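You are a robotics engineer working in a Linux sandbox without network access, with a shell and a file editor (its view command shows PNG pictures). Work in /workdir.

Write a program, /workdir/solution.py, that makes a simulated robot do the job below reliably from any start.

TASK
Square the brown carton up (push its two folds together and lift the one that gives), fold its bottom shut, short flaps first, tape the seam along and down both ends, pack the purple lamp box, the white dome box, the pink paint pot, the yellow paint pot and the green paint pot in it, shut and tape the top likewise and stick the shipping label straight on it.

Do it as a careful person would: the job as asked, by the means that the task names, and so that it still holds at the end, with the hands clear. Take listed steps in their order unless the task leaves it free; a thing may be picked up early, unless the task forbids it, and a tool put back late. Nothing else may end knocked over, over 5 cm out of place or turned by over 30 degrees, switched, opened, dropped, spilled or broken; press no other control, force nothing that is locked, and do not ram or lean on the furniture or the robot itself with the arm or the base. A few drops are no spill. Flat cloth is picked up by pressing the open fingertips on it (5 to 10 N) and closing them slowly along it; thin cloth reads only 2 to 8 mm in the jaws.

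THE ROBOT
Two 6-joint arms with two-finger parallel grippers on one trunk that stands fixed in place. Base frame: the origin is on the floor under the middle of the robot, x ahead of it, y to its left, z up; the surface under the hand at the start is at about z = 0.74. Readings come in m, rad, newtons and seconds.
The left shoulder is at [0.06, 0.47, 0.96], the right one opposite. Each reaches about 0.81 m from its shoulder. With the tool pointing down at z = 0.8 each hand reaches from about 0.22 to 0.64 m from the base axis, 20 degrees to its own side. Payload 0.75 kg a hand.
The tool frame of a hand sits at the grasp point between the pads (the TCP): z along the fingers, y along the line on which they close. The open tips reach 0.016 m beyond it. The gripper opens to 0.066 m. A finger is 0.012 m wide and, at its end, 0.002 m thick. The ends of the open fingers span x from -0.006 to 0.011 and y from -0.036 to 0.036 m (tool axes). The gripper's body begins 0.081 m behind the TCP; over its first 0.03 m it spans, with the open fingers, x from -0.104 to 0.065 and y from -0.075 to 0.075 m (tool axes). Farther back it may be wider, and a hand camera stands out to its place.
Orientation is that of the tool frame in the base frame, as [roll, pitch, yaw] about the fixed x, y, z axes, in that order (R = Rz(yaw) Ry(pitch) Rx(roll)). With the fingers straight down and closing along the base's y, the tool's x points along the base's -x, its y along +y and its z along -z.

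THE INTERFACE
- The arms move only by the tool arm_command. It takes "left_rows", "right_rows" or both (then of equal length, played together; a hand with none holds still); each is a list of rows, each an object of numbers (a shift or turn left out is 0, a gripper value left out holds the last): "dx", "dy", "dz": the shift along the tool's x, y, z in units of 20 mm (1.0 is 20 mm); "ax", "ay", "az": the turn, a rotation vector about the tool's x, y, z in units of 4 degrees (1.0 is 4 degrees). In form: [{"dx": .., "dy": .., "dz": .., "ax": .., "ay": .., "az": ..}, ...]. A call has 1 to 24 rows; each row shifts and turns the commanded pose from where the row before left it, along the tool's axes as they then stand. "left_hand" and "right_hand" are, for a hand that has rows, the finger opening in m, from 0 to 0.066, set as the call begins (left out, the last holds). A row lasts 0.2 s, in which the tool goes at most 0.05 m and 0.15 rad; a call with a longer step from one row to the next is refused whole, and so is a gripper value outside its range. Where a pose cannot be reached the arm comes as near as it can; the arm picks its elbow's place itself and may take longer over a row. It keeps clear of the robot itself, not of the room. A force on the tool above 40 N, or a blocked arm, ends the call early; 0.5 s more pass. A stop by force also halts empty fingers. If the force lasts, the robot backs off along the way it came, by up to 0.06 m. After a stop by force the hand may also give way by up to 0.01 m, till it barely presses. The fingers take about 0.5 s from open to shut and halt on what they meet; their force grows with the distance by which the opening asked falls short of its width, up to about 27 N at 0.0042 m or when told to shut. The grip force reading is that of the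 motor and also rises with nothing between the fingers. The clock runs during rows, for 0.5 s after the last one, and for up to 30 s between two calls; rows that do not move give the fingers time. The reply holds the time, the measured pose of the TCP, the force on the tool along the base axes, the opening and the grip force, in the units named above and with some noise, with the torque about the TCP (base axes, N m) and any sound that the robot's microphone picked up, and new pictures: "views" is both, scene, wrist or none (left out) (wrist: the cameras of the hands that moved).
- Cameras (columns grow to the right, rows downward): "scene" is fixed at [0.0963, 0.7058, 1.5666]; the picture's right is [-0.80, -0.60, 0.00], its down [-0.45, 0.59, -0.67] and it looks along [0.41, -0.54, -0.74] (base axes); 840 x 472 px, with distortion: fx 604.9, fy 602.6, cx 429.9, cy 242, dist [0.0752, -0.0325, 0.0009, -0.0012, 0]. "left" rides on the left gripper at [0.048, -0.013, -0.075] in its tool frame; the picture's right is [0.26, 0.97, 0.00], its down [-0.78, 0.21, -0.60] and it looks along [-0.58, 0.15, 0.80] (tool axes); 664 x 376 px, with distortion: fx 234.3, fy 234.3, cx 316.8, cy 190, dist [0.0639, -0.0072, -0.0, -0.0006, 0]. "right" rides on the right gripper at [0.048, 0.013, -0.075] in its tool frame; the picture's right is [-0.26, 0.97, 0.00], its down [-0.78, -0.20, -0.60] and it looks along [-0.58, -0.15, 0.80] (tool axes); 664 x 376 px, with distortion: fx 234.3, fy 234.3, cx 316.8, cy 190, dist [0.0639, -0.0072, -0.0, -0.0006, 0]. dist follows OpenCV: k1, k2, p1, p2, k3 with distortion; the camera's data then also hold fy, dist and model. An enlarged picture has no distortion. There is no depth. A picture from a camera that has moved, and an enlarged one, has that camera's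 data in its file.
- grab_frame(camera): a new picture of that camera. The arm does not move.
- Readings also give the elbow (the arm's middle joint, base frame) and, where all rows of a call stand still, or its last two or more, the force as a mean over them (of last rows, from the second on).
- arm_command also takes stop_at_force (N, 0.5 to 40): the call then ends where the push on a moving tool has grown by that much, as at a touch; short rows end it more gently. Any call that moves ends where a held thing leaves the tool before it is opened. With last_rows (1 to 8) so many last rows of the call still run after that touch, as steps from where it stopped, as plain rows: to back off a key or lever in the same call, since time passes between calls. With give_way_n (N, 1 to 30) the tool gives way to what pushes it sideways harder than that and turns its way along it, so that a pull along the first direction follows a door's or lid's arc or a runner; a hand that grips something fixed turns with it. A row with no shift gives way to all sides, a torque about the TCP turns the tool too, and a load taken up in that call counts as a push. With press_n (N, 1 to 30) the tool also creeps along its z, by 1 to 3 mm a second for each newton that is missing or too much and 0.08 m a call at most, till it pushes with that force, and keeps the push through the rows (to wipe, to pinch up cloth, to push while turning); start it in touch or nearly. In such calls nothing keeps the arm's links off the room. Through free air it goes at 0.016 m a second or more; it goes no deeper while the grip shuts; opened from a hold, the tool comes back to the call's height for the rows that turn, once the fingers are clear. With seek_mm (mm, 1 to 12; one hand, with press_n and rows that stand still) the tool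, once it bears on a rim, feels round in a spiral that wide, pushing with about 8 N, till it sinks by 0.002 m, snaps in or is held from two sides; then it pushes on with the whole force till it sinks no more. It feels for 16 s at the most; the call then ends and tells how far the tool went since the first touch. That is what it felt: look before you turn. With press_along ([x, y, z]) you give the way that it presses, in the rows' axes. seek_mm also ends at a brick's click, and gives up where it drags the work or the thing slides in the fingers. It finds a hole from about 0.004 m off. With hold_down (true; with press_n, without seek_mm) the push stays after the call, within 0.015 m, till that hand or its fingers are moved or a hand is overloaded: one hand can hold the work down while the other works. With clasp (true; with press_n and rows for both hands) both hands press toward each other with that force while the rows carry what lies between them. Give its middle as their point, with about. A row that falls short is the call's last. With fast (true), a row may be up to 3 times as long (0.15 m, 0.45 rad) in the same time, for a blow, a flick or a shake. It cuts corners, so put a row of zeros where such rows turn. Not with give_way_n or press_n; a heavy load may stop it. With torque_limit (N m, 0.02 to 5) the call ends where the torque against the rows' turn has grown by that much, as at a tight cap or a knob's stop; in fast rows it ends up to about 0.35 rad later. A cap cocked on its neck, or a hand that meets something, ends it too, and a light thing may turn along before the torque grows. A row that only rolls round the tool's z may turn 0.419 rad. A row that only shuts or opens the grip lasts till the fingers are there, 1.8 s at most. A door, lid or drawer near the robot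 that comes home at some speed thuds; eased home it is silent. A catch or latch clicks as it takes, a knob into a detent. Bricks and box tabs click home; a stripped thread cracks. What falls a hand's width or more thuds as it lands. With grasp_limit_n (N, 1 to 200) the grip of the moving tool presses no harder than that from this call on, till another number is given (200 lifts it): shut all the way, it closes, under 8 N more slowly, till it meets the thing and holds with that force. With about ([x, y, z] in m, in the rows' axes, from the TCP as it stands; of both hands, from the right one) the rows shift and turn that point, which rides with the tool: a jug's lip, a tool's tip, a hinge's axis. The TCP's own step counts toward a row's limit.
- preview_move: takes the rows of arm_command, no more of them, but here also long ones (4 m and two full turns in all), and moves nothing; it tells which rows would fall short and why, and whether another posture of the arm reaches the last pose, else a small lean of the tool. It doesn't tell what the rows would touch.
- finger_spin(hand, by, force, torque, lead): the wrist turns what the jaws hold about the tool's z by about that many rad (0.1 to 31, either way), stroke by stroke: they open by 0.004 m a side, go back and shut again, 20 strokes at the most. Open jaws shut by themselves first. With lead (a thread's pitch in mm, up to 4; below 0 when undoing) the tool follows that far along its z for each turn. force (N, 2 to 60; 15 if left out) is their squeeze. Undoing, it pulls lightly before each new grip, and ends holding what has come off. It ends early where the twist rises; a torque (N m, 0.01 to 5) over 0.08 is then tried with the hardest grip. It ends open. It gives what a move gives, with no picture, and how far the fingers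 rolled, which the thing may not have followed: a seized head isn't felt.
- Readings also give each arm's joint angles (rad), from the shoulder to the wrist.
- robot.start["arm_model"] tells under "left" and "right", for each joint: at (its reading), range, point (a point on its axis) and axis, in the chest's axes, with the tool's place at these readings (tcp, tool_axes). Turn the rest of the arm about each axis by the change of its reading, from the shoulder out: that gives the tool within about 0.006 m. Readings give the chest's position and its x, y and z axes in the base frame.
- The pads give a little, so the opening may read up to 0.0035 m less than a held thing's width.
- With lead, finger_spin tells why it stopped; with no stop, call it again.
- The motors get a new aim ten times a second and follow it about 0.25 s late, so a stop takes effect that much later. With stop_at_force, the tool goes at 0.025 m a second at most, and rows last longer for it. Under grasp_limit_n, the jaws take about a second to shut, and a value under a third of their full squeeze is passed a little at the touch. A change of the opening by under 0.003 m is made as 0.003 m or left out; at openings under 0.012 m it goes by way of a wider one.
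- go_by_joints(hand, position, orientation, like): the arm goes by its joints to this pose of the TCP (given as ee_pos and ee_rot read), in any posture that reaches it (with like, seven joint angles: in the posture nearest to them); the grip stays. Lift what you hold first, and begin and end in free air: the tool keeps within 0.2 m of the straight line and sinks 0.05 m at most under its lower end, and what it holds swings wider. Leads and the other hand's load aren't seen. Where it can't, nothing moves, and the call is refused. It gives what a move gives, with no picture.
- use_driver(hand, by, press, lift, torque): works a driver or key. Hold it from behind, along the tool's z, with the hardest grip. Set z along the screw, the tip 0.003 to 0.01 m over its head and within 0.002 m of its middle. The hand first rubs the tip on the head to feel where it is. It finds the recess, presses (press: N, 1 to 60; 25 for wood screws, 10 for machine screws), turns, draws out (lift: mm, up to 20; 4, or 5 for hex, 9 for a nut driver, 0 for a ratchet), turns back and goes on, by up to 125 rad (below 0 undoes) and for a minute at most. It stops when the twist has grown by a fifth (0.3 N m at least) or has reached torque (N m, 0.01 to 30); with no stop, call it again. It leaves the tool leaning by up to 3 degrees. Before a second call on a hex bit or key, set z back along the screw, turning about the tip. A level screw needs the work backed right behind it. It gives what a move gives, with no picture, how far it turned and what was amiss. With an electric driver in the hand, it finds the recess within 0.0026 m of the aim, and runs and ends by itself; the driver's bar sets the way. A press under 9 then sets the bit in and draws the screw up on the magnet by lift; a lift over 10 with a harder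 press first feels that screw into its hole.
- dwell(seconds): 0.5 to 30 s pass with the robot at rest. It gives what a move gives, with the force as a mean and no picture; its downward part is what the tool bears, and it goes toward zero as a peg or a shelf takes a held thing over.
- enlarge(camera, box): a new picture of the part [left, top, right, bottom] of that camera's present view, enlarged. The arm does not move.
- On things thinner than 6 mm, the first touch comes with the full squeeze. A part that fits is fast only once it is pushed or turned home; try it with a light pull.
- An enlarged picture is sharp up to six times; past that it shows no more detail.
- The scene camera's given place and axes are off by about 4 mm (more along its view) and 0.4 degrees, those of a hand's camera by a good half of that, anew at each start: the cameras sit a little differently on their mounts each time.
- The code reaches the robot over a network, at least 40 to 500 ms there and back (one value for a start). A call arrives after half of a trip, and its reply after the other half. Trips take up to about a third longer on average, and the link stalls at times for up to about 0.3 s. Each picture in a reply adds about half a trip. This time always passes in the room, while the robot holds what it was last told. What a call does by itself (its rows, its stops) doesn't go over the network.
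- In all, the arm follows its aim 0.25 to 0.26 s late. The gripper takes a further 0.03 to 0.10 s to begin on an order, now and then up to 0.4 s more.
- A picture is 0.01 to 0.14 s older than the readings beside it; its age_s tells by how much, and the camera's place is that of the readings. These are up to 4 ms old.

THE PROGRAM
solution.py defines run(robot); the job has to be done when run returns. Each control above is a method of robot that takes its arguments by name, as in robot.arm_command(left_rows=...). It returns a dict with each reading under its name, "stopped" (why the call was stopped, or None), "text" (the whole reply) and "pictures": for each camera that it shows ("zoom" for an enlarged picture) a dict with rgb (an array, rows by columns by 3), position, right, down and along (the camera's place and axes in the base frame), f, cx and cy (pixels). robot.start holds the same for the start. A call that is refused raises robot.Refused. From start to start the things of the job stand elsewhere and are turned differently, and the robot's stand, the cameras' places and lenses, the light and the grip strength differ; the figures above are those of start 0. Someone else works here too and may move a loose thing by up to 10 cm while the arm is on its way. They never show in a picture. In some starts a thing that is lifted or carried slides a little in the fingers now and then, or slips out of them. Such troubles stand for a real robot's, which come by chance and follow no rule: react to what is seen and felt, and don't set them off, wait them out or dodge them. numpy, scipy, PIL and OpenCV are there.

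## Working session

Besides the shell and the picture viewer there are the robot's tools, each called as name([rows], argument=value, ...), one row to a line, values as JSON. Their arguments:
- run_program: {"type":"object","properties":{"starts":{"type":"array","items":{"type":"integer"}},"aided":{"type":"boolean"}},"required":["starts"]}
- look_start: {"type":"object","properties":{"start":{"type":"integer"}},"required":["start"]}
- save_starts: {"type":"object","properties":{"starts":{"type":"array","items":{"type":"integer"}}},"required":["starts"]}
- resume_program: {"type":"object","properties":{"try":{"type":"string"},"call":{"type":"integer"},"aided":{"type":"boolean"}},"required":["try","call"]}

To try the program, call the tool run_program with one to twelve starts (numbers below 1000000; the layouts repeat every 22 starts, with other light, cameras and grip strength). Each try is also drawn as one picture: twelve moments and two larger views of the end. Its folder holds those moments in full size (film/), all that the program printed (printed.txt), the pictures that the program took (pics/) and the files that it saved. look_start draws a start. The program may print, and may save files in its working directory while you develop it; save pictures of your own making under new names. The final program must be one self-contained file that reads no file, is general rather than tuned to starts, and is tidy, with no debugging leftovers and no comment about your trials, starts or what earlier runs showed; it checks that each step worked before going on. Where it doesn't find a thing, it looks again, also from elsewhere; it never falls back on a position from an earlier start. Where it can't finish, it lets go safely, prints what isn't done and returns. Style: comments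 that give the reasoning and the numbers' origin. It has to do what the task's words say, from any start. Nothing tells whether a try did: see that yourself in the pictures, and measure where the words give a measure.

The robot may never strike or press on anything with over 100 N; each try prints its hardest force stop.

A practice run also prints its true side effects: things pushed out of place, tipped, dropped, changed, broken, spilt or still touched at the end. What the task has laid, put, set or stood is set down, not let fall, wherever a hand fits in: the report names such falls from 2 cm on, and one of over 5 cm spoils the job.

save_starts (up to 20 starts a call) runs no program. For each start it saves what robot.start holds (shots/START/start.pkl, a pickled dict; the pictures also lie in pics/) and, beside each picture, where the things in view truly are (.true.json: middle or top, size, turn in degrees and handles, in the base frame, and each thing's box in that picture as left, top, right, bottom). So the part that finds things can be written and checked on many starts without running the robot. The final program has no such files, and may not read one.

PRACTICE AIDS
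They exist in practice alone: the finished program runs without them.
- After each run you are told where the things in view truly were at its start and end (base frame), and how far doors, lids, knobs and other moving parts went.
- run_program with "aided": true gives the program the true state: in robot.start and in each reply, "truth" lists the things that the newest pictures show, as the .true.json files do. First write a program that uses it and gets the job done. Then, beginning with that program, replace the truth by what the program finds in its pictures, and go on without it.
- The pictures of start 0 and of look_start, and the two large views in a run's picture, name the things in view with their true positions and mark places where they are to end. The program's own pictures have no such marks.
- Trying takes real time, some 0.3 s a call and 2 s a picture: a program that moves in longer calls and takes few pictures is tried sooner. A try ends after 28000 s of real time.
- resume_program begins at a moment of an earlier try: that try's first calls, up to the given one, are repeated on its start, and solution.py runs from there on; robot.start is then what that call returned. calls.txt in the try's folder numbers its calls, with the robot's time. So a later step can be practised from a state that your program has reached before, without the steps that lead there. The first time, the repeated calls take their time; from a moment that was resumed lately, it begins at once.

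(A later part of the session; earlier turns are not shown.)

```bash
cd /workdir; cat src/e_plan.py src/f_see.py
```

```text
# --------------------------------------------------------------- clearance
# The robot keeps clear of nothing in the room, so every motion is first tried on a model in which
# the arms and the things are sets of boxes.

def block(x, y, z, pose=Pose(), name=""):
    """A box from its ranges, in mm, along the axes of a frame."""
    ranges = np.array([x, y, z]) / 1000
    return Slab(pose * Pose(ranges.mean(1)), (ranges[:, 1] - ranges[:, 0]) / 2, name)


# Measured on pictures of the arms. The links are numbered as links() returns them.
BODY = [(0, block((-35, 35), (-50, 50), (0, 300))), (0, block((-25, 90), (-50, 50), (265, 335))),
        (1, block((-28, 28), (-50, 50), (-30, 60))), (1, block((-22, 22), (-24, 24), (60, 200))),
        (2, block((-30, 30), (-42, 42), (-110, 25))),
        (3, block((-42, 42), (-42, 42), (-232, -145))), (3, block((-38, 27), (-38, 38), (-145, -100))),
        (3, block((-19, 21), (-77, 77), (-105, -72))),           # the fingers' rail
        (3, block((-112, -60), (-27, 27), (-142, -93))), (3, block((-62, -35), (-18, 18), (-150, -110))),
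        (3, block((20, 63), (-26, 26), (-95, -68)))]             # the two cameras and their stalk
# A finger in slices from its tip back: the range along the tool's x, the thickness, the range along z.
FINGER = [((-2, 11), 3, (11, 16)), ((-4, 12), 6, (3, 11)), ((-8, 15), 10, (-7, 3)), ((-12, 18), 14, (-18, -7)),
          ((-16, 21), 19, (-30, -18)), ((-21, 25), 25, (-45, -30)), ((-27, 29), 33, (-72, -45))]
ROOM = [block((190, 1200), (-900, 900), (600, 740), name="table"),
        block((-300, 195), (-700, 700), (600, 832), name="platform")]


class Shape:
    """Boxes through the moments of a motion: centres and axes by moment and box, and half sizes."""

    def __init__(self, p, R, half):
        self.p, self.R, self.half = p, R, half

    @staticmethod
    def of(*moments):
        return Shape(np.array([[s.pose.p for s in slabs] for slabs in moments]),
                     np.array([[s.pose.R for s in slabs] for slabs in moments]),
                     np.array([s.half for s in moments[0]]))

    @staticmethod
    def arm(hand, q, opening, load=(), tips=0):
        """An arm with what it carries, less the first `tips` slices of its fingers."""
        parts = BODY + [(3, slab) for slab in load]
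        for x, thick, z in FINGER[tips:]:
            parts += [(3, block(x, sorted((k * opening * 500, k * (opening * 500 + thick))), z)) for k in (-1, 1)]
        origins, axes = links(hand, np.atleast_2d(q))
        link, local = [i for i, _ in parts], Shape.of([slab for _, slab in parts])
        axes = axes[:, link]
        return Shape(origins[:, link] + (axes @ local.p[0, :, :, None])[..., 0], axes @ local.R, local.half)

    def only(self, boxes):
        return Shape(self.p[:, boxes], self.R[:, boxes], self.half[boxes])

    def during(self, moments):
        return Shape(self.p[moments], self.R[moments], self.half) if len(self.p) > 1 else self

    def gaps(self, other, most=0.05):
        """For each moment the least gap to another shape: below zero where they overlap."""
        count, batch = max(len(self.p), len(other.p)), 1 + 100000 // (len(self.half) * len(other.half))
        if count > batch:             # in batches, to spare memory
            return np.concatenate([self.during(slice(i, i + batch)).gaps(other.during(slice(i, i + batch)), most)
                                   for i in range(0, count, batch)])
        pa, Ra, pb, Rb = (np.broadcast_to(v, (count,) + v.shape[1:]) for v in (self.p, self.R, other.p, other.R))
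        # Only pairs whose one box comes near the ball round the other are worked out in full.
        local = pa[:, None] @ Rb - (pb[:, :, None] @ Rb)
        outside = np.maximum(np.abs(local) - other.half[:, None], 0)
        k, j, i = np.nonzero((outside * outside).sum(-1) < (most + np.linalg.norm(self.half, axis=1)) ** 2)
        a, b = self.half[i], other.half[j]
        M = np.swapaxes(Ra[k, i], 1, 2) @ Rb[k, j]
        t = ((pb[k, j] - pa[k, i])[:, None] @ Ra[k, i])[:, 0]
        A, u, v = np.abs(M), [1, 2, 0], [2, 0, 1]
        # Two boxes are apart by the widest gap along a face's normal or across two edges.
        faces = np.maximum(np.abs(t) - a - (A @ b[..., None])[..., 0],
                           np.abs(t[:, None] @ M)[:, 0] - b - (a[:, None] @ A)[:, 0])
        edges = (np.abs(t[:, v, None] * M[:, u] - t[:, u, None] * M[:, v])
                 - a[:, u, None] * A[:, v] - a[:, v, None] * A[:, u]
                 - b[:, None, u] * A[:, :, v] - b[:, None, v] * A[:, :, u] - 1e-5) / np.sqrt(np.maximum(1 - M * M, 1e-9))
        least = np.full(count, most)
        np.minimum.at(least, k, np.maximum(faces.max(1), edges.max((1, 2))))
        return least


def self_gaps(shape):
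    """Gaps between a hand (past its wrist) and its own upper arm."""
    return shape.only(slice(7, None)).gaps(shape.only(slice(0, 3)))


def between(a, b, step=0.04):
    """Joint angles from a to b, close enough that no part of the arm moves more than about 2 cm."""
    count = int(np.abs((b - a) * [1, 1, 0.8, 0.45, 0.45, 0.3]).max() / step) + 2
    return np.linspace(a, b, count)


def strain(arm, q):
    """A cost for postures near the joints' stops, near full stretch or with the wrist straight."""
    read = q - arm.offset
    room = np.min([(read - JOINT_MIN).min(-1), (JOINT_MAX - read).min(-1),
                   0.5 * (read[..., 2] - 0.25), np.abs(read[..., 4]) + 0.05], axis=0)
    return np.where(room > 0.1, 3 * np.maximum(1 - room / 0.45, 0) ** 2, np.inf)


def crowding(gap, least=0.004, ample=0.022):
    """A cost for coming close to things."""
    return np.where(gap > least, 8 * np.maximum(1 - (gap - least) / (ample - least), 0) ** 2, np.inf)


def all_tracks(arm, poses, cost, price=0.0, near=None):
    """For each run of poses (by candidate and step) its joint track and its cost.

    cost(q, step) prices postures; a run costs its own price and that of its dearest step."""
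    q = inverse(arm.hand, poses.p, poses.R)
    count, q = q.shape[1], q.reshape(-1, *q.shape[2:])
    total = strain(arm, q).max(1) + np.resize(price, len(q))
    total[np.abs(np.diff(q, axis=1)).max((1, 2), initial=0) > 0.9] = np.inf
    if near is not None:
        total += 0.1 * np.nan_to_num(np.linalg.norm(q[:, 0] - near, axis=1))
    crowded = np.zeros(len(q))
    for step in range(q.shape[1]):
        alive = np.nonzero(np.isfinite(total + crowded))[0]
        if len(alive):
            crowded[alive] = np.maximum(crowded[alive], cost(q[alive, step], step))
    # Each run was tried with the wrist bent either way.
    better = np.argmin((total + crowded).reshape(2, count), 0) * count + np.arange(count)
    return q[better], (total + crowded)[better]


def best_track(arm, poses, cost, price=0.0, near=None):
    """The index, joint track and cost of the cheapest of these runs."""
    tracks, costs = all_tracks(arm, poses, cost, price, near)
    best = np.argmin(costs)
    if not np.isfinite(costs[best]):
        raise Trouble(f"the {arm.hand} hand finds no room")
    return best, tracks[best], costs[best]


def best_chain(arm, stages, keep=2500):
    """The cheapest smooth track that takes one of the poses of each stage, and its dearest step.

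    A stage is an array of poses, their prices and a function that prices postures."""
    layers = []
    for poses, price, cost in stages:
        q = inverse(arm.hand, poses.p, poses.R).reshape(-1, 6)
        own = strain(arm, q) + np.resize(price, len(q))
        alive = np.isfinite(own)
        q, own = q[alive], own[alive] + (cost(q[alive]) if alive.any() else 0)
        kept = np.argsort(own)[:min(keep, np.isfinite(own).sum())]
        if len(kept) == 0:
            raise Trouble(f"the {arm.hand} hand finds no room")
        q, own, total, source = q[kept], own[kept], own[kept], None
        if layers:
            leap = cdist(q, layers[-1][0], "sqeuclidean")
            ways = layers[-1][2] + np.where((leap < 0.8) & (np.outer(q[:, 4], layers[-1][0][:, 4]) > 0), 6 * leap, np.inf)
            total, source = own + ways.min(1), ways.argmin(1)
        layers.append((q, own, total, source))
    best, track, dearest = np.argmin(layers[-1][2]), [], 0
    if not np.isfinite(layers[-1][2][best]):
        raise Trouble(f"the {arm.hand} hand finds no smooth way")
    for q, own, _, source in layers[::-1]:
        track.insert(0, q[best])
        dearest, best = max(dearest, own[best]), None if source is None else source[best]
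    return np.array(track), dearest


RANDOM = np.random.default_rng(0)


def route(arm, goal, gaps, plain=True):
    """Joint angles to go by on a clear way to the goal; gaps(q) tells the clearance of postures."""
    start = arm.q
    ends, bends = gaps(np.array([start, goal])), np.sign([arm.bend(start), arm.bend(goal)])

    def completed(stops):
        """Where the wrist has to pass straight, it does so in a leg of its own."""
        way = []
        for a, b in zip([start] + stops, stops + [goal]):
            if arm.bend(a) * arm.bend(b) < 0:
                straight = a + (b - a) * arm.bend(a) / (a[4] - b[4])
                way += [straight + np.eye(6)[4] * 0.25 * np.sign(arm.bend(end)) for end in (a, b)]
            way.append(b)
        return way

    def shortfall(way):
        """How far the way comes within 25 mm of things; near its ends it may be as close as they are."""
        q = np.concatenate([between(a, b) for a, b in zip([start] + way, way)])
        far, clear = [np.abs(q - end).max(1) for end in (start, goal)], gaps(q)
        wanted, least = (np.minimum(most, np.min([gap - 0.002 + slope * d for gap, d in zip(ends, far)], axis=0))
                         for most, slope in ((0.025, 0.06), (0.008, 0.01)))
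        return np.max(wanted - clear) + 0.015 * np.any(clear < least - 0.001)

    def usable(q):
        return arm.slack(q) > 0.1 and (bends * arm.bend(q)).max() > 0.3

    def above(q):
        """No further stop, or one straight above this end of the way."""
        raised = [nearest_posture(arm.hand, forward(arm.hand, q).shifted(Z * up), q) for up in (0.05, 0.1, 0.16)]
        return [[]] + [[up] for up in raised if up is not None and usable(up) and np.abs(up - q).max() < 0.9]

    def detours(spread):
        for shares in [[0.5], [0.15, 0.85]] * 50:
            head, tail = stops[RANDOM.integers(len(stops))]
            a, b = (head or [start])[0], (tail or [goal])[0]
            # Ways round things mostly lead over them, with the upper arm leaning back.
            shift = (RANDOM.normal(size=6) * [0.6, 0.5, 0.6, 0.8, 0.8, 0.5] - [0, 0.5, 0.3, 0, 0, 0]) * spread
            vias = [a + (b - a) * t + shift + RANDOM.normal(size=6) * 0.25 * spread for t in shares]
            if all(map(usable, vias)) and gaps(np.array(vias)).min() > 0.03:
                yield head + vias + tail

    best, stops = (np.inf, None), [(head, tail) for head in above(start) for tail in above(goal)]
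    for spread in (0, 0.1, 0.25, 0.4, 0.6, 0.8, 1.0, 0.5, 0.7)[not plain:]:
        if best[0] <= 0 or (best[0] < 0.008 and spread > 0.5):
            break
        ways = map(completed, detours(spread) if spread else [head + tail for head, tail in stops])
        for way in sorted(ways, key=lambda way: np.linalg.norm(np.diff([start] + way, axis=0), axis=1).sum())[:25]:
            best = min(best, (shortfall(way), way), key=lambda tried: tried[0])
            if best[0] <= 0:
                break
    if best[0] > 0.015:
        raise Trouble(f"no clear way was found for the {arm.hand} arm")
    log("route", round(best[0], 3), len(best[1])) if best[0] > 0.004 else None
    return best[1]


# ---------------------------------------------------------- finding things
# A thing is known by the colour and the outline of its top. Sizes (mm) are measured on pictures.

SIZES = {"lamp": (105, 36, 32), "dome": (52, 52, 40), "pink": (46, 46, 40), "yellow": (46, 46, 40),
         "green": (46, 46, 40), "label": (76, 114, 0)}
HEIGHTS = {"gun": 0.029, "label": 0.075, **{name: SIZES[name][2] / 2000 for name in ("lamp", "dome", "pink", "yellow", "green")}}
SYMMETRY = {"lamp": 180, "dome": 90, "pink": 10, "yellow": 10, "green": 10, "label": 180, "gun": 360}
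# Hue (degrees), how far it may be off, and the least saturation. The other things are white.
COLOURS = {"pink": (-23, 14, 0.3), "yellow": (48, 9, 0.42), "green": (136, 25, 0.24), "lamp": (270, 22, 0.16), "gun": (2, 9, 0.25)}


def rectangle(x, y, top, drop):
    """An outline as rows of point, outward direction and the depth of the side below it."""
    rows = []
    for out in (X, Y, -X, -Y):
        along = np.cross(Z, out)
        half = vec(np.ptp(x), np.ptp(y), 0) / 2000
        length = abs(along @ half) - 0.004
        for t in np.linspace(-length, length, int(length / 0.004) + 3):
            rows.append(np.r_[vec(np.mean(x), np.mean(y), top) / 1000 + out * half + along * t, out, drop / 1000])
    return np.array(rows)


def circle(x, y, top, radius, angles=np.arange(0, 360, 15)):
    out = turn(Z, angles) @ X
    return np.c_[(vec(x, y, top) + out * radius) / 1000, out, np.zeros(len(out))]


OUTLINES = {name: rectangle((-a / 2, a / 2), (-b / 2, b / 2), c / 2, c) for name, (a, b, c) in SIZES.items()}
OUTLINES.update({pot: circle(0, 0, 20, 16.5) for pot in ("pink", "yellow", "green")})
OUTLINES["gun"] = np.r_[rectangle((-153, -23.5), (-28.5, -6), 16, 42), circle(35, 9.3, 26, 35.5)]
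ANCHORS = {"gun": vec(-0.088, -0.017, 0)}        # the gun's coloured patch is its handle


def likeness(view, name):
    """A picture that steps up by about 1 from the surroundings to a thing's colour."""
    rgb = cv2.GaussianBlur(view.rgb.astype(np.float32) / 255, (0, 0), 0.7)
    if name not in COLOURS:
        return np.log(np.maximum(rgb.min(2), 0.2)) / 0.4
    hue, spread, least = COLOURS[name]
    h, s, v = cv2.split(cv2.cvtColor(rgb, cv2.COLOR_RGB2HSV))
    near = (spread - np.abs((h - hue + 180) % 360 - 180)) / 4
    return 1.5 * np.clip(np.min([near + 0.5, (s - least) / 0.16 + 0.5, (v - 0.18) / 0.1], axis=0), 0, 1)


def patches(view, name, image, height):
    """The middles of the patches in a picture that could be this thing, with its middle at that height."""
    top, found = height + OUTLINES[name][0, 2], []
    area = 0.003 if name == "gun" else np.prod(np.ptp(OUTLINES[name][:, :2], axis=0))
    for level in [0.7] if name in COLOURS else np.log([0.8, 0.62, 0.48]) / 0.4:
        mask = cv2.morphologyEx((image > level).astype(np.uint8), cv2.MORPH_OPEN, np.ones((2, 2)))
        for contour in cv2.findContours(mask, cv2.RETR_EXTERNAL, cv2.CHAIN_APPROX_SIMPLE)[0]:
            hull = cv2.convexHull(contour)[:, 0]
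            if len(hull) > 3 and (view.rays(hull)[:, 2] < -0.1).all():
                (x, y), sides, _ = cv2.minAreaRect(view.at_height(hull, top)[:, :2].astype(np.float32))
                if (0.3 < np.prod(sides) / area < 4 and 0.19 < x < 0.8 and abs(y) < 0.8
                        and all(np.hypot(x - p[0], y - p[1]) > 0.01 for p in found)):
                    found.append(vec(x, y, height))
    return found


def contrast(view, images, outline, poses, width):
    """For each pose, how much of the outline has a likeness just within it and not just without."""
    points, out = poses[:, None](outline[:, :3]), apply(poses.R[:, None], outline[:, 3:6])
    # A side that faces the camera may have the colour too, so there the thing ends at the side's foot.
    faced = ((view.pose.p - points) * out).sum(-1) > 0
    inner, outer = (view.project(p.reshape(-1, 3)) for p in (
        points - out * width, points + out * width - Z * (faced * outline[:, 6])[..., None]))
    steps = np.max([view.sample(image, inner) - view.sample(image, outer) for image in images], axis=0).reshape(faced.shape)
    # A fifth of the outline may be off the picture at no loss.
    return np.nansum(np.tanh(steps), axis=1) / np.maximum(np.isfinite(steps).sum(1), 0.8 * len(outline))


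def fit_thing(view, images, name, middle):
    """The pose near this middle at which the thing's outline fits best, and how well (0 to 1)."""
    outline, anchor = OUTLINES[name], ANCHORS.get(name, np.zeros(3))
    pixel = np.linalg.norm(middle - view.pose.p) / view.focal[0]
    yaw, yaws = 0.0, np.arange(0, SYMMETRY[name], 6.0) if SYMMETRY[name] > 10 else np.zeros(1)
    for step in (0.005, 0.002, 0.001, 0.0005):
        dx, dy, turns = grid(np.arange(-3, 4) * step, np.arange(-3, 4) * step, yaw + yaws)
        poses = Pose(middle + np.c_[dx, dy, 0 * dx], turn(Z, turns))
        best = contrast(view, images, outline, poses * Pose(-anchor), max(step, pixel)).argmax()
        middle, yaw, yaws = poses.p[best], turns[best], np.arange(-3, 4) * step * 300 * (len(yaws) > 1)
    if name == "label":
        yaw = yaw % 180 - 180         # its free end, along its -y, is the one toward the robot
    pose = Pose(middle, turn(Z, yaw)) * Pose(-anchor)
    return contrast(view, images, outline, pose[None], max(0.002, 1.5 * pixel))[0], pose


def find_thing(name, views, last=None):
    """The thing's pose from the view that shows it best, or None. It is likelier to be near its last pose."""
    best, height = (0.5, None), last.p[2] if last else TABLE + HEIGHTS[name]
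    for view in views:
        image = likeness(view, name)
        fits = [fit_thing(view, [image], name, middle) for middle in patches(view, name, image, height)]
        if last:
            fits.append(fit_thing(view, [image], name, last(ANCHORS.get(name, np.zeros(3)))))
        if last and name in COLOURS and max(fit for fit, _ in fits) < 0.75:
            # Glare bleaches a glossy top, so where the thing was, white may stand in for its colour.
            fit, pose = fit_thing(view, [image, likeness(view, "white")], name, last(ANCHORS.get(name, np.zeros(3))))
            fits.append((fit - 0.15, pose))
        for fit, pose in fits:
            best = max(best, (fit - (last.gap(pose)[0] if last else 0), pose), key=lambda found: found[0])
    if last and best[1]:
        alike = best[1] * Pose(R=turn(Z, np.arange(0, 360, SYMMETRY[name])))
        return alike[np.argmax(alike.R[:, :, 0] @ last.R[:, 0])]
    return best[1]


def find_notice(views):
    """The foot of the instruction sheet that stands at the back of the table: 420 mm of white edge."""
    edge = np.array([(0, y, 0, -1, 0, 0, 0) for y in np.linspace(-0.205, 0.205, 30)])
    x, y, yaw = grid(np.arange(0.55, 0.95, 0.005), np.arange(-0.2, 0.21, 0.02), np.arange(-20, 21, 2))
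    poses = Pose(np.c_[x, y, 0 * x + TABLE], turn(Z, yaw))
    fits = np.max([contrast(view, [likeness(view, "white")], edge, poses, 0.005) for view in views], axis=0)
    return poses[fits.argmax()] if fits.max() > 0.5 else None


# ------------------------------------------------------- finding the carton

class Silhouette:
    """A view's card-coloured pixels, redrawn as a small picture without distortion round a point."""
    SIZE, FIELD = 256, 0.3            # pixels, and metres to either side of that point

    def __init__(self, view, middle, backdrop, covers, things):
        """backdrop is a view of the same camera with the carton painted out.

        covers are boxes that may hide card, and things are boxes that may also look like it."""
        self.eye = Pose(view.pose.p, axes_zy(middle - view.pose.p, -Z))
        self.focal = self.SIZE / 2 * np.linalg.norm(middle - view.pose.p) / self.FIELD
        self.card, lit = self.redraw(view)
        front = [slab for slab in covers + things if np.linalg.norm(slab.pose.p - self.eye.p) < np.linalg.norm(middle - self.eye.p) + 0.15]
        hidden, alike = (cv2.dilate(mask, np.ones((5, 5))) for mask in (
            self.draw(front), np.maximum(self.draw(things), np.minimum(2 * self.redraw(backdrop)[0], 1))))
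        # Brown proves nothing in front of wood or tape; its lack proves nothing in deep shade or behind something.
        self.known = self.card * (1 - alike) + (1 - self.card) * cv2.erode(lit, np.ones((3, 3))) * (1 - hidden)

    def redraw(self, view):
        """How brown and how well lit each pixel is, from 0 to 1."""
        row, column = grid(*[(np.arange(self.SIZE) - self.SIZE / 2) / self.focal] * 2)
        uv = view.project(self.eye(np.c_[column, row, 0 * row + 1])).reshape(self.SIZE, self.SIZE, 2).astype(np.float32)
        layers = np.dstack([(brownness(view.rgb) - 0.25) / 0.4, (view.rgb.max(2) - 45.0) / 20]).clip(0, 1).astype(np.float32)
        return cv2.split(cv2.remap(cv2.GaussianBlur(layers, (0, 0), 0.4 * view.focal[0] / self.focal), uv, None, cv2.INTER_LINEAR))

    def draw(self, slabs, fine=3):
        picture = np.zeros((self.SIZE * fine,) * 2, np.uint8)
        for corners in self.eye.inv()(np.array([slab.corners() for slab in slabs]).reshape(-1, 8, 3)):
            if corners[:, 2].min() > 0.02:
                uv = (corners[:, :2] / corners[:, 2:] * self.focal + self.SIZE / 2 + 0.5) * fine - 0.5
                cv2.fillConvexPoly(picture, cv2.convexHull(np.rint(uv * 16).astype(np.int32)), 255, cv2.LINE_8, 4)
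        return cv2.resize(picture, (self.SIZE,) * 2, interpolation=cv2.INTER_AREA).astype(np.float32) / 255

    def misfit(self, slabs, blur):
        difference = cv2.GaussianBlur(((self.draw(slabs) - self.card) * self.known).astype(np.float32), (0, 0), blur)
        return difference[::int(blur), ::int(blur)].ravel() * int(blur)

    def disagreement(self, carton):
        """The area where the carton is drawn on no card, or card is left over beside it, as a share of its own."""
        drawn = self.draw(carton.slabs())
        near = cv2.dilate(drawn, np.ones((21, 21))) * self.known
        return (np.abs(drawn - self.card) * near).sum() / ((drawn * np.maximum(self.known, 0.4)).sum() + 1)


def fit_carton(carton, silhouette):
    """Slide, turn and shear the carton, and swing its long upper flaps, till it covers just the card in the picture."""
    def varied(x):
        pose = carton.pose.turned(Z, x[2], carton.middle.p).shifted((x[0] / 1000, x[1] / 1000, 0))
        return Carton(pose, carton.opened + x[3] * shears, carton.flaps).folded(
            {flap: carton.flaps[flap] + angle for flap, angle in zip(free, x[4:])})

    def misfit(x, blur):
        return silhouette.misfit(varied(x).slabs(), blur)

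    free = [(wall, carton.end_up) for wall in LONG_WALLS if carton.stands and carton.flaps[wall, carton.end_up] != 90]
    shears = carton.opened > FLAT and not carton.shut
    x, steps = np.zeros(4 + len(free)), np.r_[2, 2, 0.8, 1, [2] * len(free)]
    stiffness = np.r_[0.001, 0.001, 0.003, 0.1, [0.02] * len(free)]       # a weak pull toward what is expected
    for blur in (12, 12, 8, 8, 5, 0, 3, 3, 1.5, 1.5):
        if not blur:
            # A flap that is far from where it should be gives no slope to follow, so each is tried all round.
            for k, flap in enumerate(free, 4):
                tries = np.r_[x[k], np.arange(-70, 100, 15) - carton.flaps[flap]]
                x[k] = min(tries, key=lambda a: np.sum(misfit(np.r_[x[:k], a, x[k + 1:]], 3) ** 2) + stiffness[k] * a * a)
            continue
        now = misfit(x, blur)
        slopes = np.array([misfit(x + step, blur) - misfit(x - step, blur) for step in np.diag(steps)]) / (2 * steps[:, None])
        held = stiffness + (np.arange(len(x)) > 2) * 100 * (blur > 5)
        x -= np.linalg.solve(slopes @ slopes.T + np.diag(held), slopes @ now + stiffness * x)
    return varied(x)


def seek_carton(carton, silhouette):
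    """Guesses for a carton that is not as it was left: tipped a quarter turn, swung, sheared and slid."""
    guesses, score = [], (2 * silhouette.card - 1) * silhouette.known
    for tip, yaw, opened in zip(*grid([0, -90, 90], np.arange(-60, 61, 20), [SQUARE] if carton.shut else [FLAT, 20, 45, 70, 90, 110])):
        guess = Carton(Pose(R=turn(Z, yaw) @ carton.pose.R @ turn(X, tip)), opened, carton.flaps)
        if not carton.shut and max(guess.pose.R[2, 1], -guess.pose.R[2, 2]) < 0.7:
            continue                  # an open tube looks the same either way up
        lowest = min(slab.corners()[:, 2].min() for slab in guess.slabs())
        guess.pose = guess.pose.shifted((carton.middle.p - guess.middle.p) * [1, 1, 0] + Z * (TABLE - lowest))
        match = cv2.matchTemplate(np.pad(score, 56), silhouette.draw(guess.slabs()), cv2.TM_CCORR)
        row, column = np.array(np.unravel_index(match.argmax(), match.shape)) - 56
        ray = silhouette.eye.R @ vec(column, row, silhouette.focal)
        spot = silhouette.eye.p + ray * (carton.middle.p - silhouette.eye.p)[2] / ray[2]
        guess.pose = guess.pose.shifted(spot - carton.middle.p)
        guesses.append((match.max(), guess))
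    return [guess for _, guess in sorted(guesses, key=lambda found: -found[0])[:6]]
```

```bash
cd /workdir; cat src/g_cell.py
```

```text
# ------------------------------------------------------------ the work cell

POTS = ("pink", "yellow", "green")
ITEMS = ("lamp", "dome", *POTS)
CAMERA = vec(0.048, 0, -0.075)    # where a hand's camera sits, in the tool's frame

GUN = [block((-153, -22), (-29, -6), (-22, 18)), block((-17, 91), (-28, 46), (-29, 29)),
       block((0, 74), (-45, 63), (-29, 29)), block((-40, 95), (-47, 20), (-29, -25)),
       block((80, 122), (-56, 20), (-29, 27)), block((116, 152), (-66, -27), (-29, 27))]
ROLLER = vec(0.140, -0.054, 0)    # its radius is 12 mm
PARTS = {name: [Slab(Pose(), np.array(size) / 2000)] for name, size in SIZES.items()}
PARTS["gun"] = GUN
PARTS["feeder"] = [block((-60, 60), (-33, 85), (-75, -1))]       # in the frame of its label
PARTS["notice"] = [block((0, 100), (-215, 215), (0, 300), Pose(R=turn(Y, 15)))]
PARTS.update({pot: [Slab(Pose(R=turn(Z, a)), (0.023, 0.0095, 0.02)) for a in (0, 45, 90, 135)] for pot in POTS})


def placed(pose, slabs):
    return [Slab(pose * slab.pose, slab.half, slab.name) for slab in slabs]


def leanings(most=60, step=10, spin=15):
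    """Tool axes that lean up to `most` degrees any way from straight down, at any roll."""
    a, b, roll = grid(np.arange(-most, most + 1, step), np.arange(-most, most + 1, step), np.arange(0, 360, spin))
    near = np.hypot(a, b) <= most
    return from_rotvec(np.radians(np.c_[a, b, 0 * a][near])) @ turn(Z, roll[near]) @ DOWN


def tip_at(point, R):
    return Pose(point - R @ TIP, R)


def touching(point, push, R, opening=0.0):
    """The tool's pose when the foremost corner of its fingertips just touches a face."""
    corner = 0.0055 * np.abs(R[..., 0] @ push) + (opening / 2 + 0.002) * np.abs(R[..., 1] @ push)
    return tip_at(point - corner[..., None] * push, R)


def lookouts(hand):
    """Postures from which a hand's camera sees its side of the table."""
    side = vec(1, -SENSE[hand], 1)
    return [postures(hand, viewing(hand, p * side, target * side, roll))[0]
            for p, target, roll in (((0.36, 0.36, 1.0), (0.5, 0.38, TABLE), 0), ((0.42, 0.3, 1.02), (0.47, 0.5, TABLE), -70))]


# The fingers take the gun's handle as near the roll as they fit, to keep the lever of its weight short.
GUN_PINCH = vec(-0.033, -0.017, -0.007)
GUN_GRIP = tip_at(GUN_PINCH, DOWN @ turn(Z, 180))


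class Cell(Rig):
    """The robot with what it knows of the things round it."""

    def __init__(self, robot):
        super().__init__(robot)
        self.blank()

    def blank(self):
        self.things = {}
        self.packed = {}              # the things in and on the carton, in the frame of its deck
        self.carton = None
        self.room = list(ROOM)
        self.gun_held = GUN_GRIP.inv()
        self.gun_home = None
        self.fallen = set()           # things that have slipped out of a hand
        self.taken = None             # the pose of the thing last picked up, and the postures above and on it

    def contents(self):
        return [slab for name, pose in self.packed.items() for slab in placed(self.carton.deck * pose, PARTS[name])]

    def obstacles(self, hand, without=(), other_arm=True):
        slabs = self.room + [slab for name, pose in self.things.items() if name not in without for slab in placed(pose, PARTS[name])]
        if "contents" not in without:
            slabs = slabs + self.contents()
        if self.carton and "carton" not in without:
            slabs = slabs + [slab for slab in self.carton.slabs() if slab.name not in without]
        if other_arm:
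            other = self.left if hand == "right" else self.right
            slabs = slabs + self.sweep(other.hand, other.q, max(other.width, 0.02), other.load)
        return slabs

    @staticmethod
    def sweep(hand, q, opening, load=()):
        """The boxes that an arm fills at these postures."""
        shape = Shape.arm(hand, q, opening, load)
        return [Slab(Pose(p, R), half) for ps, Rs in zip(shape.p, shape.R) for p, R, half in zip(ps, Rs, shape.half)]

    def gaps(self, hand, slabs, opening, load=None, tips=0):
        """A function that tells how near an arm comes to these boxes, or to itself, at postures."""
        fixed, load = Shape.of(slabs), self.arms[hand].load if load is None else load

        def least(q):
            shape = Shape.arm(hand, q, opening, load, tips)
            return np.minimum(shape.gaps(fixed, 0.04), self_gaps(shape))
        return least

    def go(self, hand, q, opening=None, speed=0.2, spin=38, without=()):
        """Take an arm to a posture by a clear way."""
        arm = self.arms[hand]
        arm.trim = np.zeros(6)
        clear = self.gaps(hand, self.obstacles(hand, without), max(self.opening(hand), opening or 0))

        def gaps(q):
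            """The gun has to stay on edge, so tipping it by more than 25 degrees counts as coming close."""
            return np.minimum(clear(q), 0.067 - 0.1 * np.abs(forward(hand, q).R[:, 2, 2])) if arm.carried == "gun" else clear(q)
        for tries_left in (2, 1, 0):
            try:
                return self.travel(hand, route(arm, q, gaps, plain=tries_left == 2), speed=speed, spin=spin, widths={hand: opening})
            except NoWay:
                log("REFUSED", hand, arm.q, q)
                if not tries_left:
                    raise

    def resting(self, hand):
        """A raised posture in which the arm hides least of the table from the scene camera."""
        eye = self.scene.given.p
        table = np.stack(grid(np.arange(0.28, 0.66, 0.06), np.arange(-0.56, 0.57, 0.07), [TABLE]), -1)
        station = np.stack(grid(np.arange(0.24, 0.61, 0.06), np.arange(-0.18, 0.19, 0.06), [0.8, 1.0]), -1)

        def cost(q):
            slabs = self.sweep(hand, q, OPEN)
            hidden = np.any([slab.crossed(eye, np.r_[table, station], 0.01) for slab in slabs], axis=0)
            return hidden.sum() - 8 * q[0] - 5 * q[1] + 1000 * (min(slab.distance(eye[None])[0] for slab in slabs) < 0.12)
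        return min((vec(waist, lean, 1.5 - lean, 0, 1.4, 0) for waist in np.arange(-1.4, 0.3, 0.2) for lean in (-0.3, -0.55, -0.8)), key=cost)

    def park(self, hand, opening=None):
        if np.abs(self.arms[hand].q - self.rests[hand]).max() > 0.2:
            self.go(hand, self.rests[hand], opening)

    def look_from(self, hand, q):
        return self.view(hand, self.move(**{hand: q}, speed=0.2, hold=1, views="wrist")["pictures"][hand])

    def table_views(self):
        return [self.look("scene", block((220, 750), sorted((k * -40, k * 680)), (740, 800)).corners()) for k in (1, -1)]

    def survey(self):
        """Calibrate the arms on the flat carton and find everything on the table."""
        self.rests = {hand: self.resting(hand) for hand in HANDS}
        for hand in HANDS:
            self.jump(hand, self.arms[hand].q - [0, 0.02, 0, 0, 0, 0])
        for _ in range(3):
            self.move(self.rests["left"], self.rests["right"], speed=0.2)
            whole = self.look("scene")
            place = find_flat_carton(whole)
            if place is None:
                self.rests = {hand: q - [0.3, 0, 0, 0, 0, 0] for hand, q in self.rests.items()}
                continue
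            middle = vec(*place[:2], TABLE + 0.01)
            views = [self.look("scene", Slab(Pose(middle), (0.2, 0.27, 0)).corners())]
            sides = [whole] + self.table_views()
            for hand in HANDS:
                views += [self.look_from(hand, q) for q in calibration_postures(self.arms[hand], middle)]
                sides += [self.look_from(hand, q) for q in lookouts(hand)]
                self.move(**{hand: self.rests[hand]}, speed=0.2)
            reads = {hand: arm.q - arm.offset for hand, arm in self.arms.items()}
            calibration = Calibration(self, views, place)
            shares = calibration.fit((45, 30, 18, 10, 5, 3))
            calibration.views = views = views + sides
            calibration.use(calibration.x)
            found = {name: find_thing(name, views[::-1]) for name in OUTLINES}
            for name in (*POTS, "dome", "label"):
                if found[name]:
                    fits = [(view, *fit_thing(view, [likeness(view, name)], name, found[name].p)) for view in views
                            if view.inside(view.project(found[name].p), 10).all()]
                    top = Z * OUTLINES[name][0, 2]
                    calibration.tie(found[name].p[2] + top[2], [(view, pose.p + top) for view, fit, pose in fits if fit > 0.78])
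            log("ties", [len(seen) for _, seen in calibration.sightings], calibration.disagreement().std(), np.round(shares, 2))
            calibration.fit((3, 3))
            log("ties", calibration.disagreement().std(), np.round(calibration.x * calibration.SPREAD, 4))
            self.carton = calibration.use(calibration.x)
            for hand, arm in self.arms.items():
                arm.q = reads[hand] + arm.offset
            self.views = views
            # All views agree on the carton unless it was moved meanwhile.
            if shares.min() > 0.25:
                break
        else:
            raise Trouble("the flat carton was not found")
        self.things = {"notice": notice for notice in [find_notice(sides)] if notice}
        for name in OUTLINES:
            self.things[name] = find_thing(name, sides) or find_thing(name, views) or self.search(name)
        self.things["feeder"] = self.things["label"]
        self.bound_table()
        self.paint_out(whole)

    def paint_out(self, view):
        """Keep a view of the room without the flat carton, to know what else in it is brown."""
        outline = self.carton.middle(block((-220, 220), (0, 10), (-150, 150)).corners())
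        view.rgb = cv2.fillConvexPoly(view.rgb.copy(), cv2.convexHull(view.project(outline).astype(np.int32)), (99, 99, 99))
        self.backdrop = view

    def bound_table(self):
        """The table reaches at least as far toward the robot as the things that stand on it."""
        feet = [slab for name in (*ITEMS, "feeder") for slab in placed(self.things[name], PARTS[name])]
        self.edge = min([slab.corners()[:, 0].min() for slab in feet] + [slab.corners()[:, 0].min() + 0.015 for slab in self.carton.slabs()])

    def see_carton(self):
        """Measure the carton anew, with the angles of its long upper flaps once it stands."""
        view = self.look("scene", Slab(Pose(self.carton.middle.p), (0.26, 0.32, 0.14)).corners())
        arms = [slab for hand in HANDS for slab in self.sweep(hand, self.joints(hand), self.opening(hand), self.arms[hand].load)]
        things = [slab for name, pose in self.things.items() if name != "notice" for slab in placed(pose, PARTS[name])]
        silhouette = Silhouette(view, self.carton.middle.p, self.backdrop, arms + self.contents(), things)
        fits = [fit_carton(self.carton, silhouette)]
        # A good fit leaves 1 to 4 % in dispute.
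        if silhouette.disagreement(fits[0]) > 0.055:
            fits += [fit_carton(guess, silhouette) for guess in seek_carton(self.carton, silhouette)]
        carton = min(fits, key=lambda fit: silhouette.disagreement(fit) + 0.02 * (fit is not fits[0]))
        if FLAT != carton.opened < 4.5:
            carton = fit_carton(Carton(carton.pose), silhouette)
        self.saw(view, silhouette, carton)
        if silhouette.disagreement(carton) > 0.1:
            raise Trouble("the carton is not as it should be")
        self.carton = carton

    def confirm_carton(self):
        """Make sure, just before touching it, that the carton is still where the hands were sent."""
        expected = self.carton
        self.see_carton()
        distance, angle = expected.middle.gap(self.carton.middle)
        if distance > 0.008 or angle > 3:
            raise Trouble("the carton was moved")
        self.carton = expected

    def search(self, name, last=None):
        """Look for a thing from everywhere."""
        for hand in HANDS:
            self.park(hand)
        found = find_thing(name, self.table_views(), last)
        for hand in HANDS[::-1] if last and last.p[1] < 0 else HANDS:
            for q in lookouts(hand):
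                if not found:
                    self.go(hand, q)
                    found = find_thing(name, [self.look(hand)], last)
            self.park(hand)
        if not found:
            raise Trouble(f"the {name} was not found")
        return found

    def see_thing(self, name, hand, in_jaws=False):
        """Measure a thing anew with the camera of the hand that is taking it. Returns its shift."""
        last = self.things[name]
        seen = find_thing(name, [self.look(hand)], last)
        self.saw_thing(name, seen)
        if not seen and in_jaws:      # the fingers may hide it
            return Pose()
        self.things[name] = seen or self.search(name, last)
        distance, angle = last.gap(self.things[name])
        if not seen or distance > 0.01 or angle > 8:
            raise Trouble(f"the {name} was moved")
        return seen * last.inv()

    def look_round(self):
        """With the hands out of the way, see where the carton and the loose things are by now."""
        for hand in HANDS:
            self.park(hand)
        self.see_carton()
        views = self.table_views()
        for name in OUTLINES:
            if name in self.things:
                last = self.things[name]
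                seen = find_thing(name, views, last)
                self.saw_round(name, seen)
                if seen and last.gap(seen)[0] > 0.012:
                    self.things[name] = seen
        self.things["feeder"] = self.things.get("label", self.things["feeder"])

    def settle(self, hand):
        """Take out what the joints still lack of their aim."""
        arm = self.arms[hand]
        for _ in range(3):
            if self.at(hand).gap(arm.aim)[0] < 0.0015:
                break
            arm.trim = np.clip(arm.trim + 0.9 * (arm.q - self.joints(hand)), -0.03, 0.03)
            self.play({hand: [arm.q] * 2})

    def bears(self, hand):
        """The torque from outside on each joint, told by how far it is held off its aim."""
        return (self.joints(hand) - self.arms[hand].q) / GIVE
```

```bash
cd /workdir; cat src/h_carry.py src/p_job.py
```

```text
# ------------------------------------------------------- moving the goods

WORK_SPACE = [block((200, 640), (-220, 250), (740, 800))]
# For each of the goods its place on the carton's floor and where it comes down (mm, along and across
# the seam), and its turn. They keep to the middle, since the short flaps swing far down while they are creased.
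SLOTS = {"lamp": ((-35, -32), (-31, -20), 90), "dome": ((19, -59), (25, -47), 0), "pink": ((-23, 62), (-23, 53), 0),
         "yellow": ((15, -9), (22, 1), 0), "green": ((23, 38), (31, 46), 0)}
FLOOR = 2 * BOARD - 2 * DECK      # the inside of the bottom, from the deck
WIDTHS = {"gun": 0.023, **{name: SIZES[name][1] / 1000 for name in ITEMS}}
GRIP_DEPTH = 0.013                # the fingertips go this far below a thing's top; higher up the fingers are thick


class Carrying(Cell):

    def plan_carry(self, name, goals, price, aside, leans):
        """The best hand, opening and grip to move a thing to one of these poses, and the tracks at both ends."""
        width, height = np.array(SIZES[name][1:]) / 1000
        spins = Pose(R=turn(Z, np.arange(0, 360, SYMMETRY[name])))
        which, spin = grid(np.arange(len(goals.p)), np.arange(len(spins.p)))
        picks, places, found = self.things[name] * spins, goals[which] * spins[spin], []
        for hand in HANDS:
            arm, others = self.arms[hand], self.obstacles(hand, [name, "contents"], other_arm=False)
            fingers, body = (self.gaps(hand, others, width + 0.006, tips=tips) for tips in (0, len(FINGER)))
            # What is packed already just slides aside, so the fingers may brush it.
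            goods = self.gaps(hand, self.room + self.contents(), width + 0.006)
            for lean, play in zip(*grid(leans, [0.02, 0.01])):
                grip, opening = tip_at(Z * (height / 2 - GRIP_DEPTH), turn(Y, lean) @ DOWN), min(width + play, OPEN)
                take, put, empty = picks * grip, places * grip, self.gaps(hand, others, opening, tips=1)
                try:
                    _, pick, one = best_track(arm, stack([take.shifted(Z * 0.06), take]), lambda q, k: crowding(empty(q), 0.001, 0.012))
                    _, place, two = best_track(arm, stack([put.shifted(aside + Z * up) for up in (self.headroom(), 0.04, 0)] + [put]),
                                               lambda q, k: crowding(fingers(q), -0.005, 0.004) / 3 + crowding(body(q), 0.002, 0.016)
                                               + crowding(goods(q), -0.014, 0.004), np.resize(price, len(goals.p))[which], near=pick[1])
                    found.append((one + two + (lean / 30) ** 2 - 200 * play, hand, opening, grip, pick, place))
                    log("  carry", name, hand, lean, round(one, 2), round(two, 2))
                except Trouble:
                    pass
        if not found:
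            raise Trouble(f"neither hand can move the {name}")
        return min(found, key=lambda f: f[0])[1:]

    def headroom(self):
        return 0.14 if self.carton.stands else 0.06

    def has(self, hand, name):
        """Whether the jaws stand at this thing's width. The pads give by up to 3.5 mm, and the gun may lever them apart."""
        return -0.006 < self.opening(hand) - WIDTHS[name] < (0.016 if name == "gun" else 0.004)

    def holds(self, hand, name):
        if not self.has(hand, name):
            raise Trouble(f"the {name} is not in the {hand} hand as it should be")

    def pick_up(self, hand, name, opening, grip, track):
        arm = self.arms[hand]
        self.go(hand, track[0], opening)
        take = self.see_thing(name, hand) * forward(hand, track[1])
        self.move(**{hand: take}, speed=0.08)
        self.settle(hand)
        self.grip(hand, 0.0)
        self.held(hand, name, "gripped")
        self.holds(hand, name)
        self.see_thing(name, hand, in_jaws=True)
        self.taken = self.things.pop(name), arm.solve(take.shifted(Z * 0.06)), arm.q
        arm.carried, arm.load, arm.weight = name, placed(grip.inv(), PARTS[name]), (0.6, TIP)
        self.move(**{hand: take.shifted(Z * 0.06)}, speed=0.1)
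        self.held(hand, name, "lifted")
        self.holds(hand, name)

    def set_down(self, hand, place, above, on, aside=np.zeros(3)):
        """Bring what the hand carries to its place; it comes down `aside` of that, and slides into it."""
        arm, goal = self.arms[hand], forward(hand, on)
        name = arm.carried
        self.go(hand, above)
        self.held(hand, name, "over")
        self.holds(hand, name)
        self.move(**{hand: goal.shifted(aside + Z * 0.045)}, speed=0.1)
        self.settle(hand)
        self.move(**{hand: [goal.shifted(aside + Z * 0.007), goal.shifted(Z * 0.004), goal]}, speed=0.04)
        # The joints' friction leaves the hand a little short.
        self.move(**{hand: goal.shifted(np.clip(goal.p - self.at(hand).p, -0.005, 0.005))}, speed=0.03)
        self.held(hand, name, "placed")
        self.holds(hand, name)
        self.things[name] = place
        arm.unload()
        self.grip(hand, WIDTHS[name] + 0.007)
        self.move(**{hand: [goal.shifted(Z * 0.05), forward(hand, above)]}, speed=0.1)

    def carry(self, name, goals, price=0.0, aside=np.zeros(3), leans=range(-40, 41, 10)):
        """Move a thing to the best of these poses. Tells which hand did it."""
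        hand, opening, grip, pick, place = self.plan_carry(name, goals, price, aside, leans)
        self.park(OTHER[hand])
        self.pick_up(hand, name, opening, grip, pick)
        self.set_down(hand, forward(hand, place[-1]) * grip.inv(), place[0], place[-1], aside)
        return hand

    def clear(self, space):
        """Set aside those of the goods that stand in this space."""
        space = Shape.of([slab for slab in space if slab.corners()[:, 2].min() < TABLE + 0.06])

        def room(name, poses, others):
            parts = Shape.of(PARTS[name])
            return Shape(poses[:, None](parts.p), poses.R[:, None] @ parts.R, parts.half).gaps(others, 0.06)
        for name in sorted(set(ITEMS) - set(self.packed), key=lambda name: -abs(self.things[name].p[1])):
            here = self.things[name]
            if room(name, here[None], space)[0] > 0.012:
                continue
            x, y, yaw = grid(np.arange(self.edge + 0.03, 0.62, 0.015), np.arange(0.2, 0.56, 0.015) * np.sign(here.p[1]),
                             np.arange(0, SYMMETRY[name], 30))
            spots = Pose(np.c_[x, y, 0 * x + here.p[2]], turn(Z, yaw))
            half = np.abs(spots.R[:, 0]) @ SIZES[name] / 2000
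            price = (crowding(room(name, spots, space), 0.015, 0.03) + 4 * np.linalg.norm(spots.p - here.p, axis=1)
                     + crowding(room(name, spots, Shape.of(self.obstacles("left", (name, "carton"), other_arm=False)[1:])), 0.015, 0.055) / 3
                     + np.where(x - half > self.edge, 0, np.inf))
            best = np.argsort(price)[:6]
            log("clear", name, here.p, spots.p[best[0]], price[best[0]])
            self.carry(name, spots[best], price[best], leans=(-20, 0, 20))

    def pack(self, name):
        (x, y), way_down, yaw = SLOTS[name]
        deck = self.carton.deck
        goal = deck * Pose((x / 1000, y / 1000, FLOOR + SIZES[name][2] / 2000), turn(Z, yaw))
        hand = self.carry(name, goal[None], aside=deck.R @ vec(*np.subtract(way_down, (x, y)), 0) / 1000)
        self.packed[name] = deck.inv() * self.things.pop(name)
        self.see_goods(hand)

    def see_goods(self, hand):
        """Look straight down into the carton, past the open fingers, and measure what is in it."""
        deck = self.carton.deck
        height, roll = grid([0.2, 0.23], np.arange(0, 360, 15))
        poses = deck * Pose(np.outer(height, Z), turn(Z, roll) @ DOWN @ turn(Y, 14)) * Pose(-CAMERA)
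        gaps = self.gaps(hand, self.obstacles(hand), OPEN)
        self.go(hand, best_track(self.arms[hand], poses[:, None], lambda q, k: crowding(gaps(q)), near=self.arms[hand].q)[1][0], OPEN)
        view = self.look(hand)
        for name, pose in self.packed.items():
            seen = find_thing(name, [view], deck * pose)
            if seen and seen.gap(deck * pose)[0] < 0.03:
                self.packed[name] = deck.inv() * seen
            self.saw_packed(name, seen)

    def outer_edge(self, name):
        """How far from the middle a packed thing reaches along the seam."""
        pose, size = self.packed[name], np.array(SIZES[name]) / 1000
        return abs(pose.p[0]) + (size[0] if name in POTS else np.abs(pose.R[0]) @ size) / 2

    def jut(self, name):
        """How far a packed thing stands in the arc that a short flap's edge sweeps. It may stand on a bottom flap."""
        drop = HALF_SHORT_WALL - DECK - FLOOR - BOARD - SIZES[name][2] / 1000
        return self.outer_edge(name) - LONG / 2 + np.sqrt(FLAP ** 2 - drop ** 2)

    def tuck(self, name):
        """Rake a packed thing toward the middle with the shut fingers."""
        (x, y, _), deck, way = self.packed[name].p, self.carton.deck, self.jut(name) + 0.003
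        out, rim = np.sign(x) * deck.R[:, 0], deck((np.sign(x) * self.outer_edge(name), y, FLOOR + SIZES[name][2] / 1000))
        R, tips = deck.R @ leanings(50, 5), np.concatenate([block(x, (-thick, thick), z).corners() for x, thick, z in FINGER[:3]])
        tips = (tips - TIP) @ np.swapaxes(R, 1, 2) - Z * GRIP_DEPTH
        touch = tip_at(rim - Z * GRIP_DEPTH - np.outer(np.where(tips[..., 2] < 0.002, tips @ out, 0).min(1), out), R)
        steps = stack([touch.shifted(out * off + Z * up) for off, up in ((0, 0.1), (0.009, 0.03), (0.009, 0), (-way, 0))])
        found = []
        for hand in HANDS:
            gaps = self.gaps(hand, self.room + self.carton.slabs(), 0.0)
            with suppress(Trouble):
                found.append((*best_track(self.arms[hand], steps, lambda q, k: crowding(gaps(q), 0.0, 0.012), 10 * (1 + R[:, 2, 2]))[:0:-1], hand))
        if not found:
            raise Trouble(f"the {name} cannot be reached in the carton")
        cost, track, hand = min(found, key=lambda f: f[0])
        log("tuck", name, way, hand, cost)
        poses = [forward(hand, q) for q in track]
        self.park(OTHER[hand])
        self.go(hand, track[0], 0.0)
        for pose, speed in zip(poses[1:], (0.1, 0.04, 0.02)):
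            self.move(**{hand: pose}, speed=speed)
            self.settle(hand)
        self.move(**{hand: [poses[3].shifted(out * 0.005), poses[1], poses[0]]}, speed=0.08)
        self.packed[name] = self.packed[name].shifted(-np.sign(x) * way * X)

    def make_way(self):
        """See that the goods leave the short flaps room, by a little more than a measurement errs."""
        for _ in range(5):
            self.see_goods("left")
            name = max(self.packed, key=self.jut)
            if self.jut(name) < -0.0015:
                return
            self.tuck(name)
            self.look_round()


# ------------------------------------------------------------------ the job

TRIES = 5


class Job(Labelling):

    def withdraw(self):
        """Let go of everything safely and bring the hands clear."""
        for hand in HANDS:
            arm = self.arms[hand]
            if arm.carried and not self.has(hand, arm.carried):
                # It has slipped out, and is to be looked for below the hand.
                self.fallen.add(arm.carried)
                self.things[arm.carried] = self.taken[0].shifted((arm.aim.p - forward(hand, self.taken[2]).p) * [1, 1, 0])
                arm.unload()
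            if np.abs(arm.q - self.rests[hand]).max() > 0.2 and not arm.carried:
                arm.unload()
                self.grip(hand, min(self.opening(hand) + 0.012, OPEN))
                self.back_off(hand)
        for hand in HANDS:
            if self.arms[hand].carried:
                self.back_off(hand)
                self.park(OTHER[hand])
                if self.arms[hand].carried == "gun":
                    self.put_gun_back()
                else:
                    self.set_down(hand, *self.taken)

    def back_off(self, hand):
        """Draw a hand back along its fingers or upward, whichever has more room."""
        arm, here = self.arms[hand], self.at(hand)
        outward = np.array([unit(Z * up - here.R[:, 2] * (1 - up)) for up in ((1,) if arm.carried else (0, 0.3, 0.6, 1))])
        gaps = self.gaps(hand, self.obstacles(hand), self.opening(hand))
        try:
            track = best_track(arm, stack([here.shifted(outward * way) for way in (0.02, 0.06)]),
                               lambda q, k: 4 - 100 * gaps(q), near=50 * arm.q)[1]
            self.move(**{hand: forward(hand, track[-1])}, speed=0.06)
        except Trouble:
            pass

    def attempt(self, step, *arguments):
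        """Do a step from a fresh look at the table; if it goes wrong, let go and begin it again."""
        for tries_left in range(TRIES)[::-1]:
            try:
                self.look_round()
                self.save(f"{step.__name__}{''.join(map(str, arguments))}_{self.carton.end_up * self.carton.stands}_{TRIES - 1 - tries_left}")
                if step != self.square:
                    self.clear(WORK_SPACE)
                return step(*arguments)
            except Trouble as trouble:
                print(f"Trouble: {trouble}.")
                self.trouble(trouble)
                self.withdraw()
                if not tries_left:
                    raise

    def steps(self):
        """What is to be done, in order: its words, its method and that method's arguments."""
        def shutting(end):
            return [(f"fold the short {end} flaps", self.fold_short_flaps), (f"fold the long {end} flaps", self.fold_long_flaps),
                    (f"tape the {end}", self.tape)]
        return [("square the carton", self.square), ("stand it bottom up", self.stand_up, -1), *shutting("bottom"),
                ("lay it on its side", self.lay_down), ("stand it upright", self.stand_up, 1), ("spread its long flaps", self.splay),
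                *[(f"pack the {name} {'box' if name in ('lamp', 'dome') else 'pot'}", self.pack, name) for name in ITEMS],
                ("move the goods clear of the flaps", self.make_way), *shutting("top"), ("stick the label on", self.label)]


def run(robot):
    job = Job(robot)
    steps = job.steps()
    try:
        job.survey()
        while steps:
            job.attempt(*steps[0][1:])
            steps.pop(0)
        print("The carton is packed, taped and labelled.")
    except Trouble as trouble:
        print(f"Stopped, as {trouble}. Not done: {', '.join(step[0] for step in steps)}.")
        for hand in HANDS:
            with suppress(Trouble):
                job.park(hand)
```

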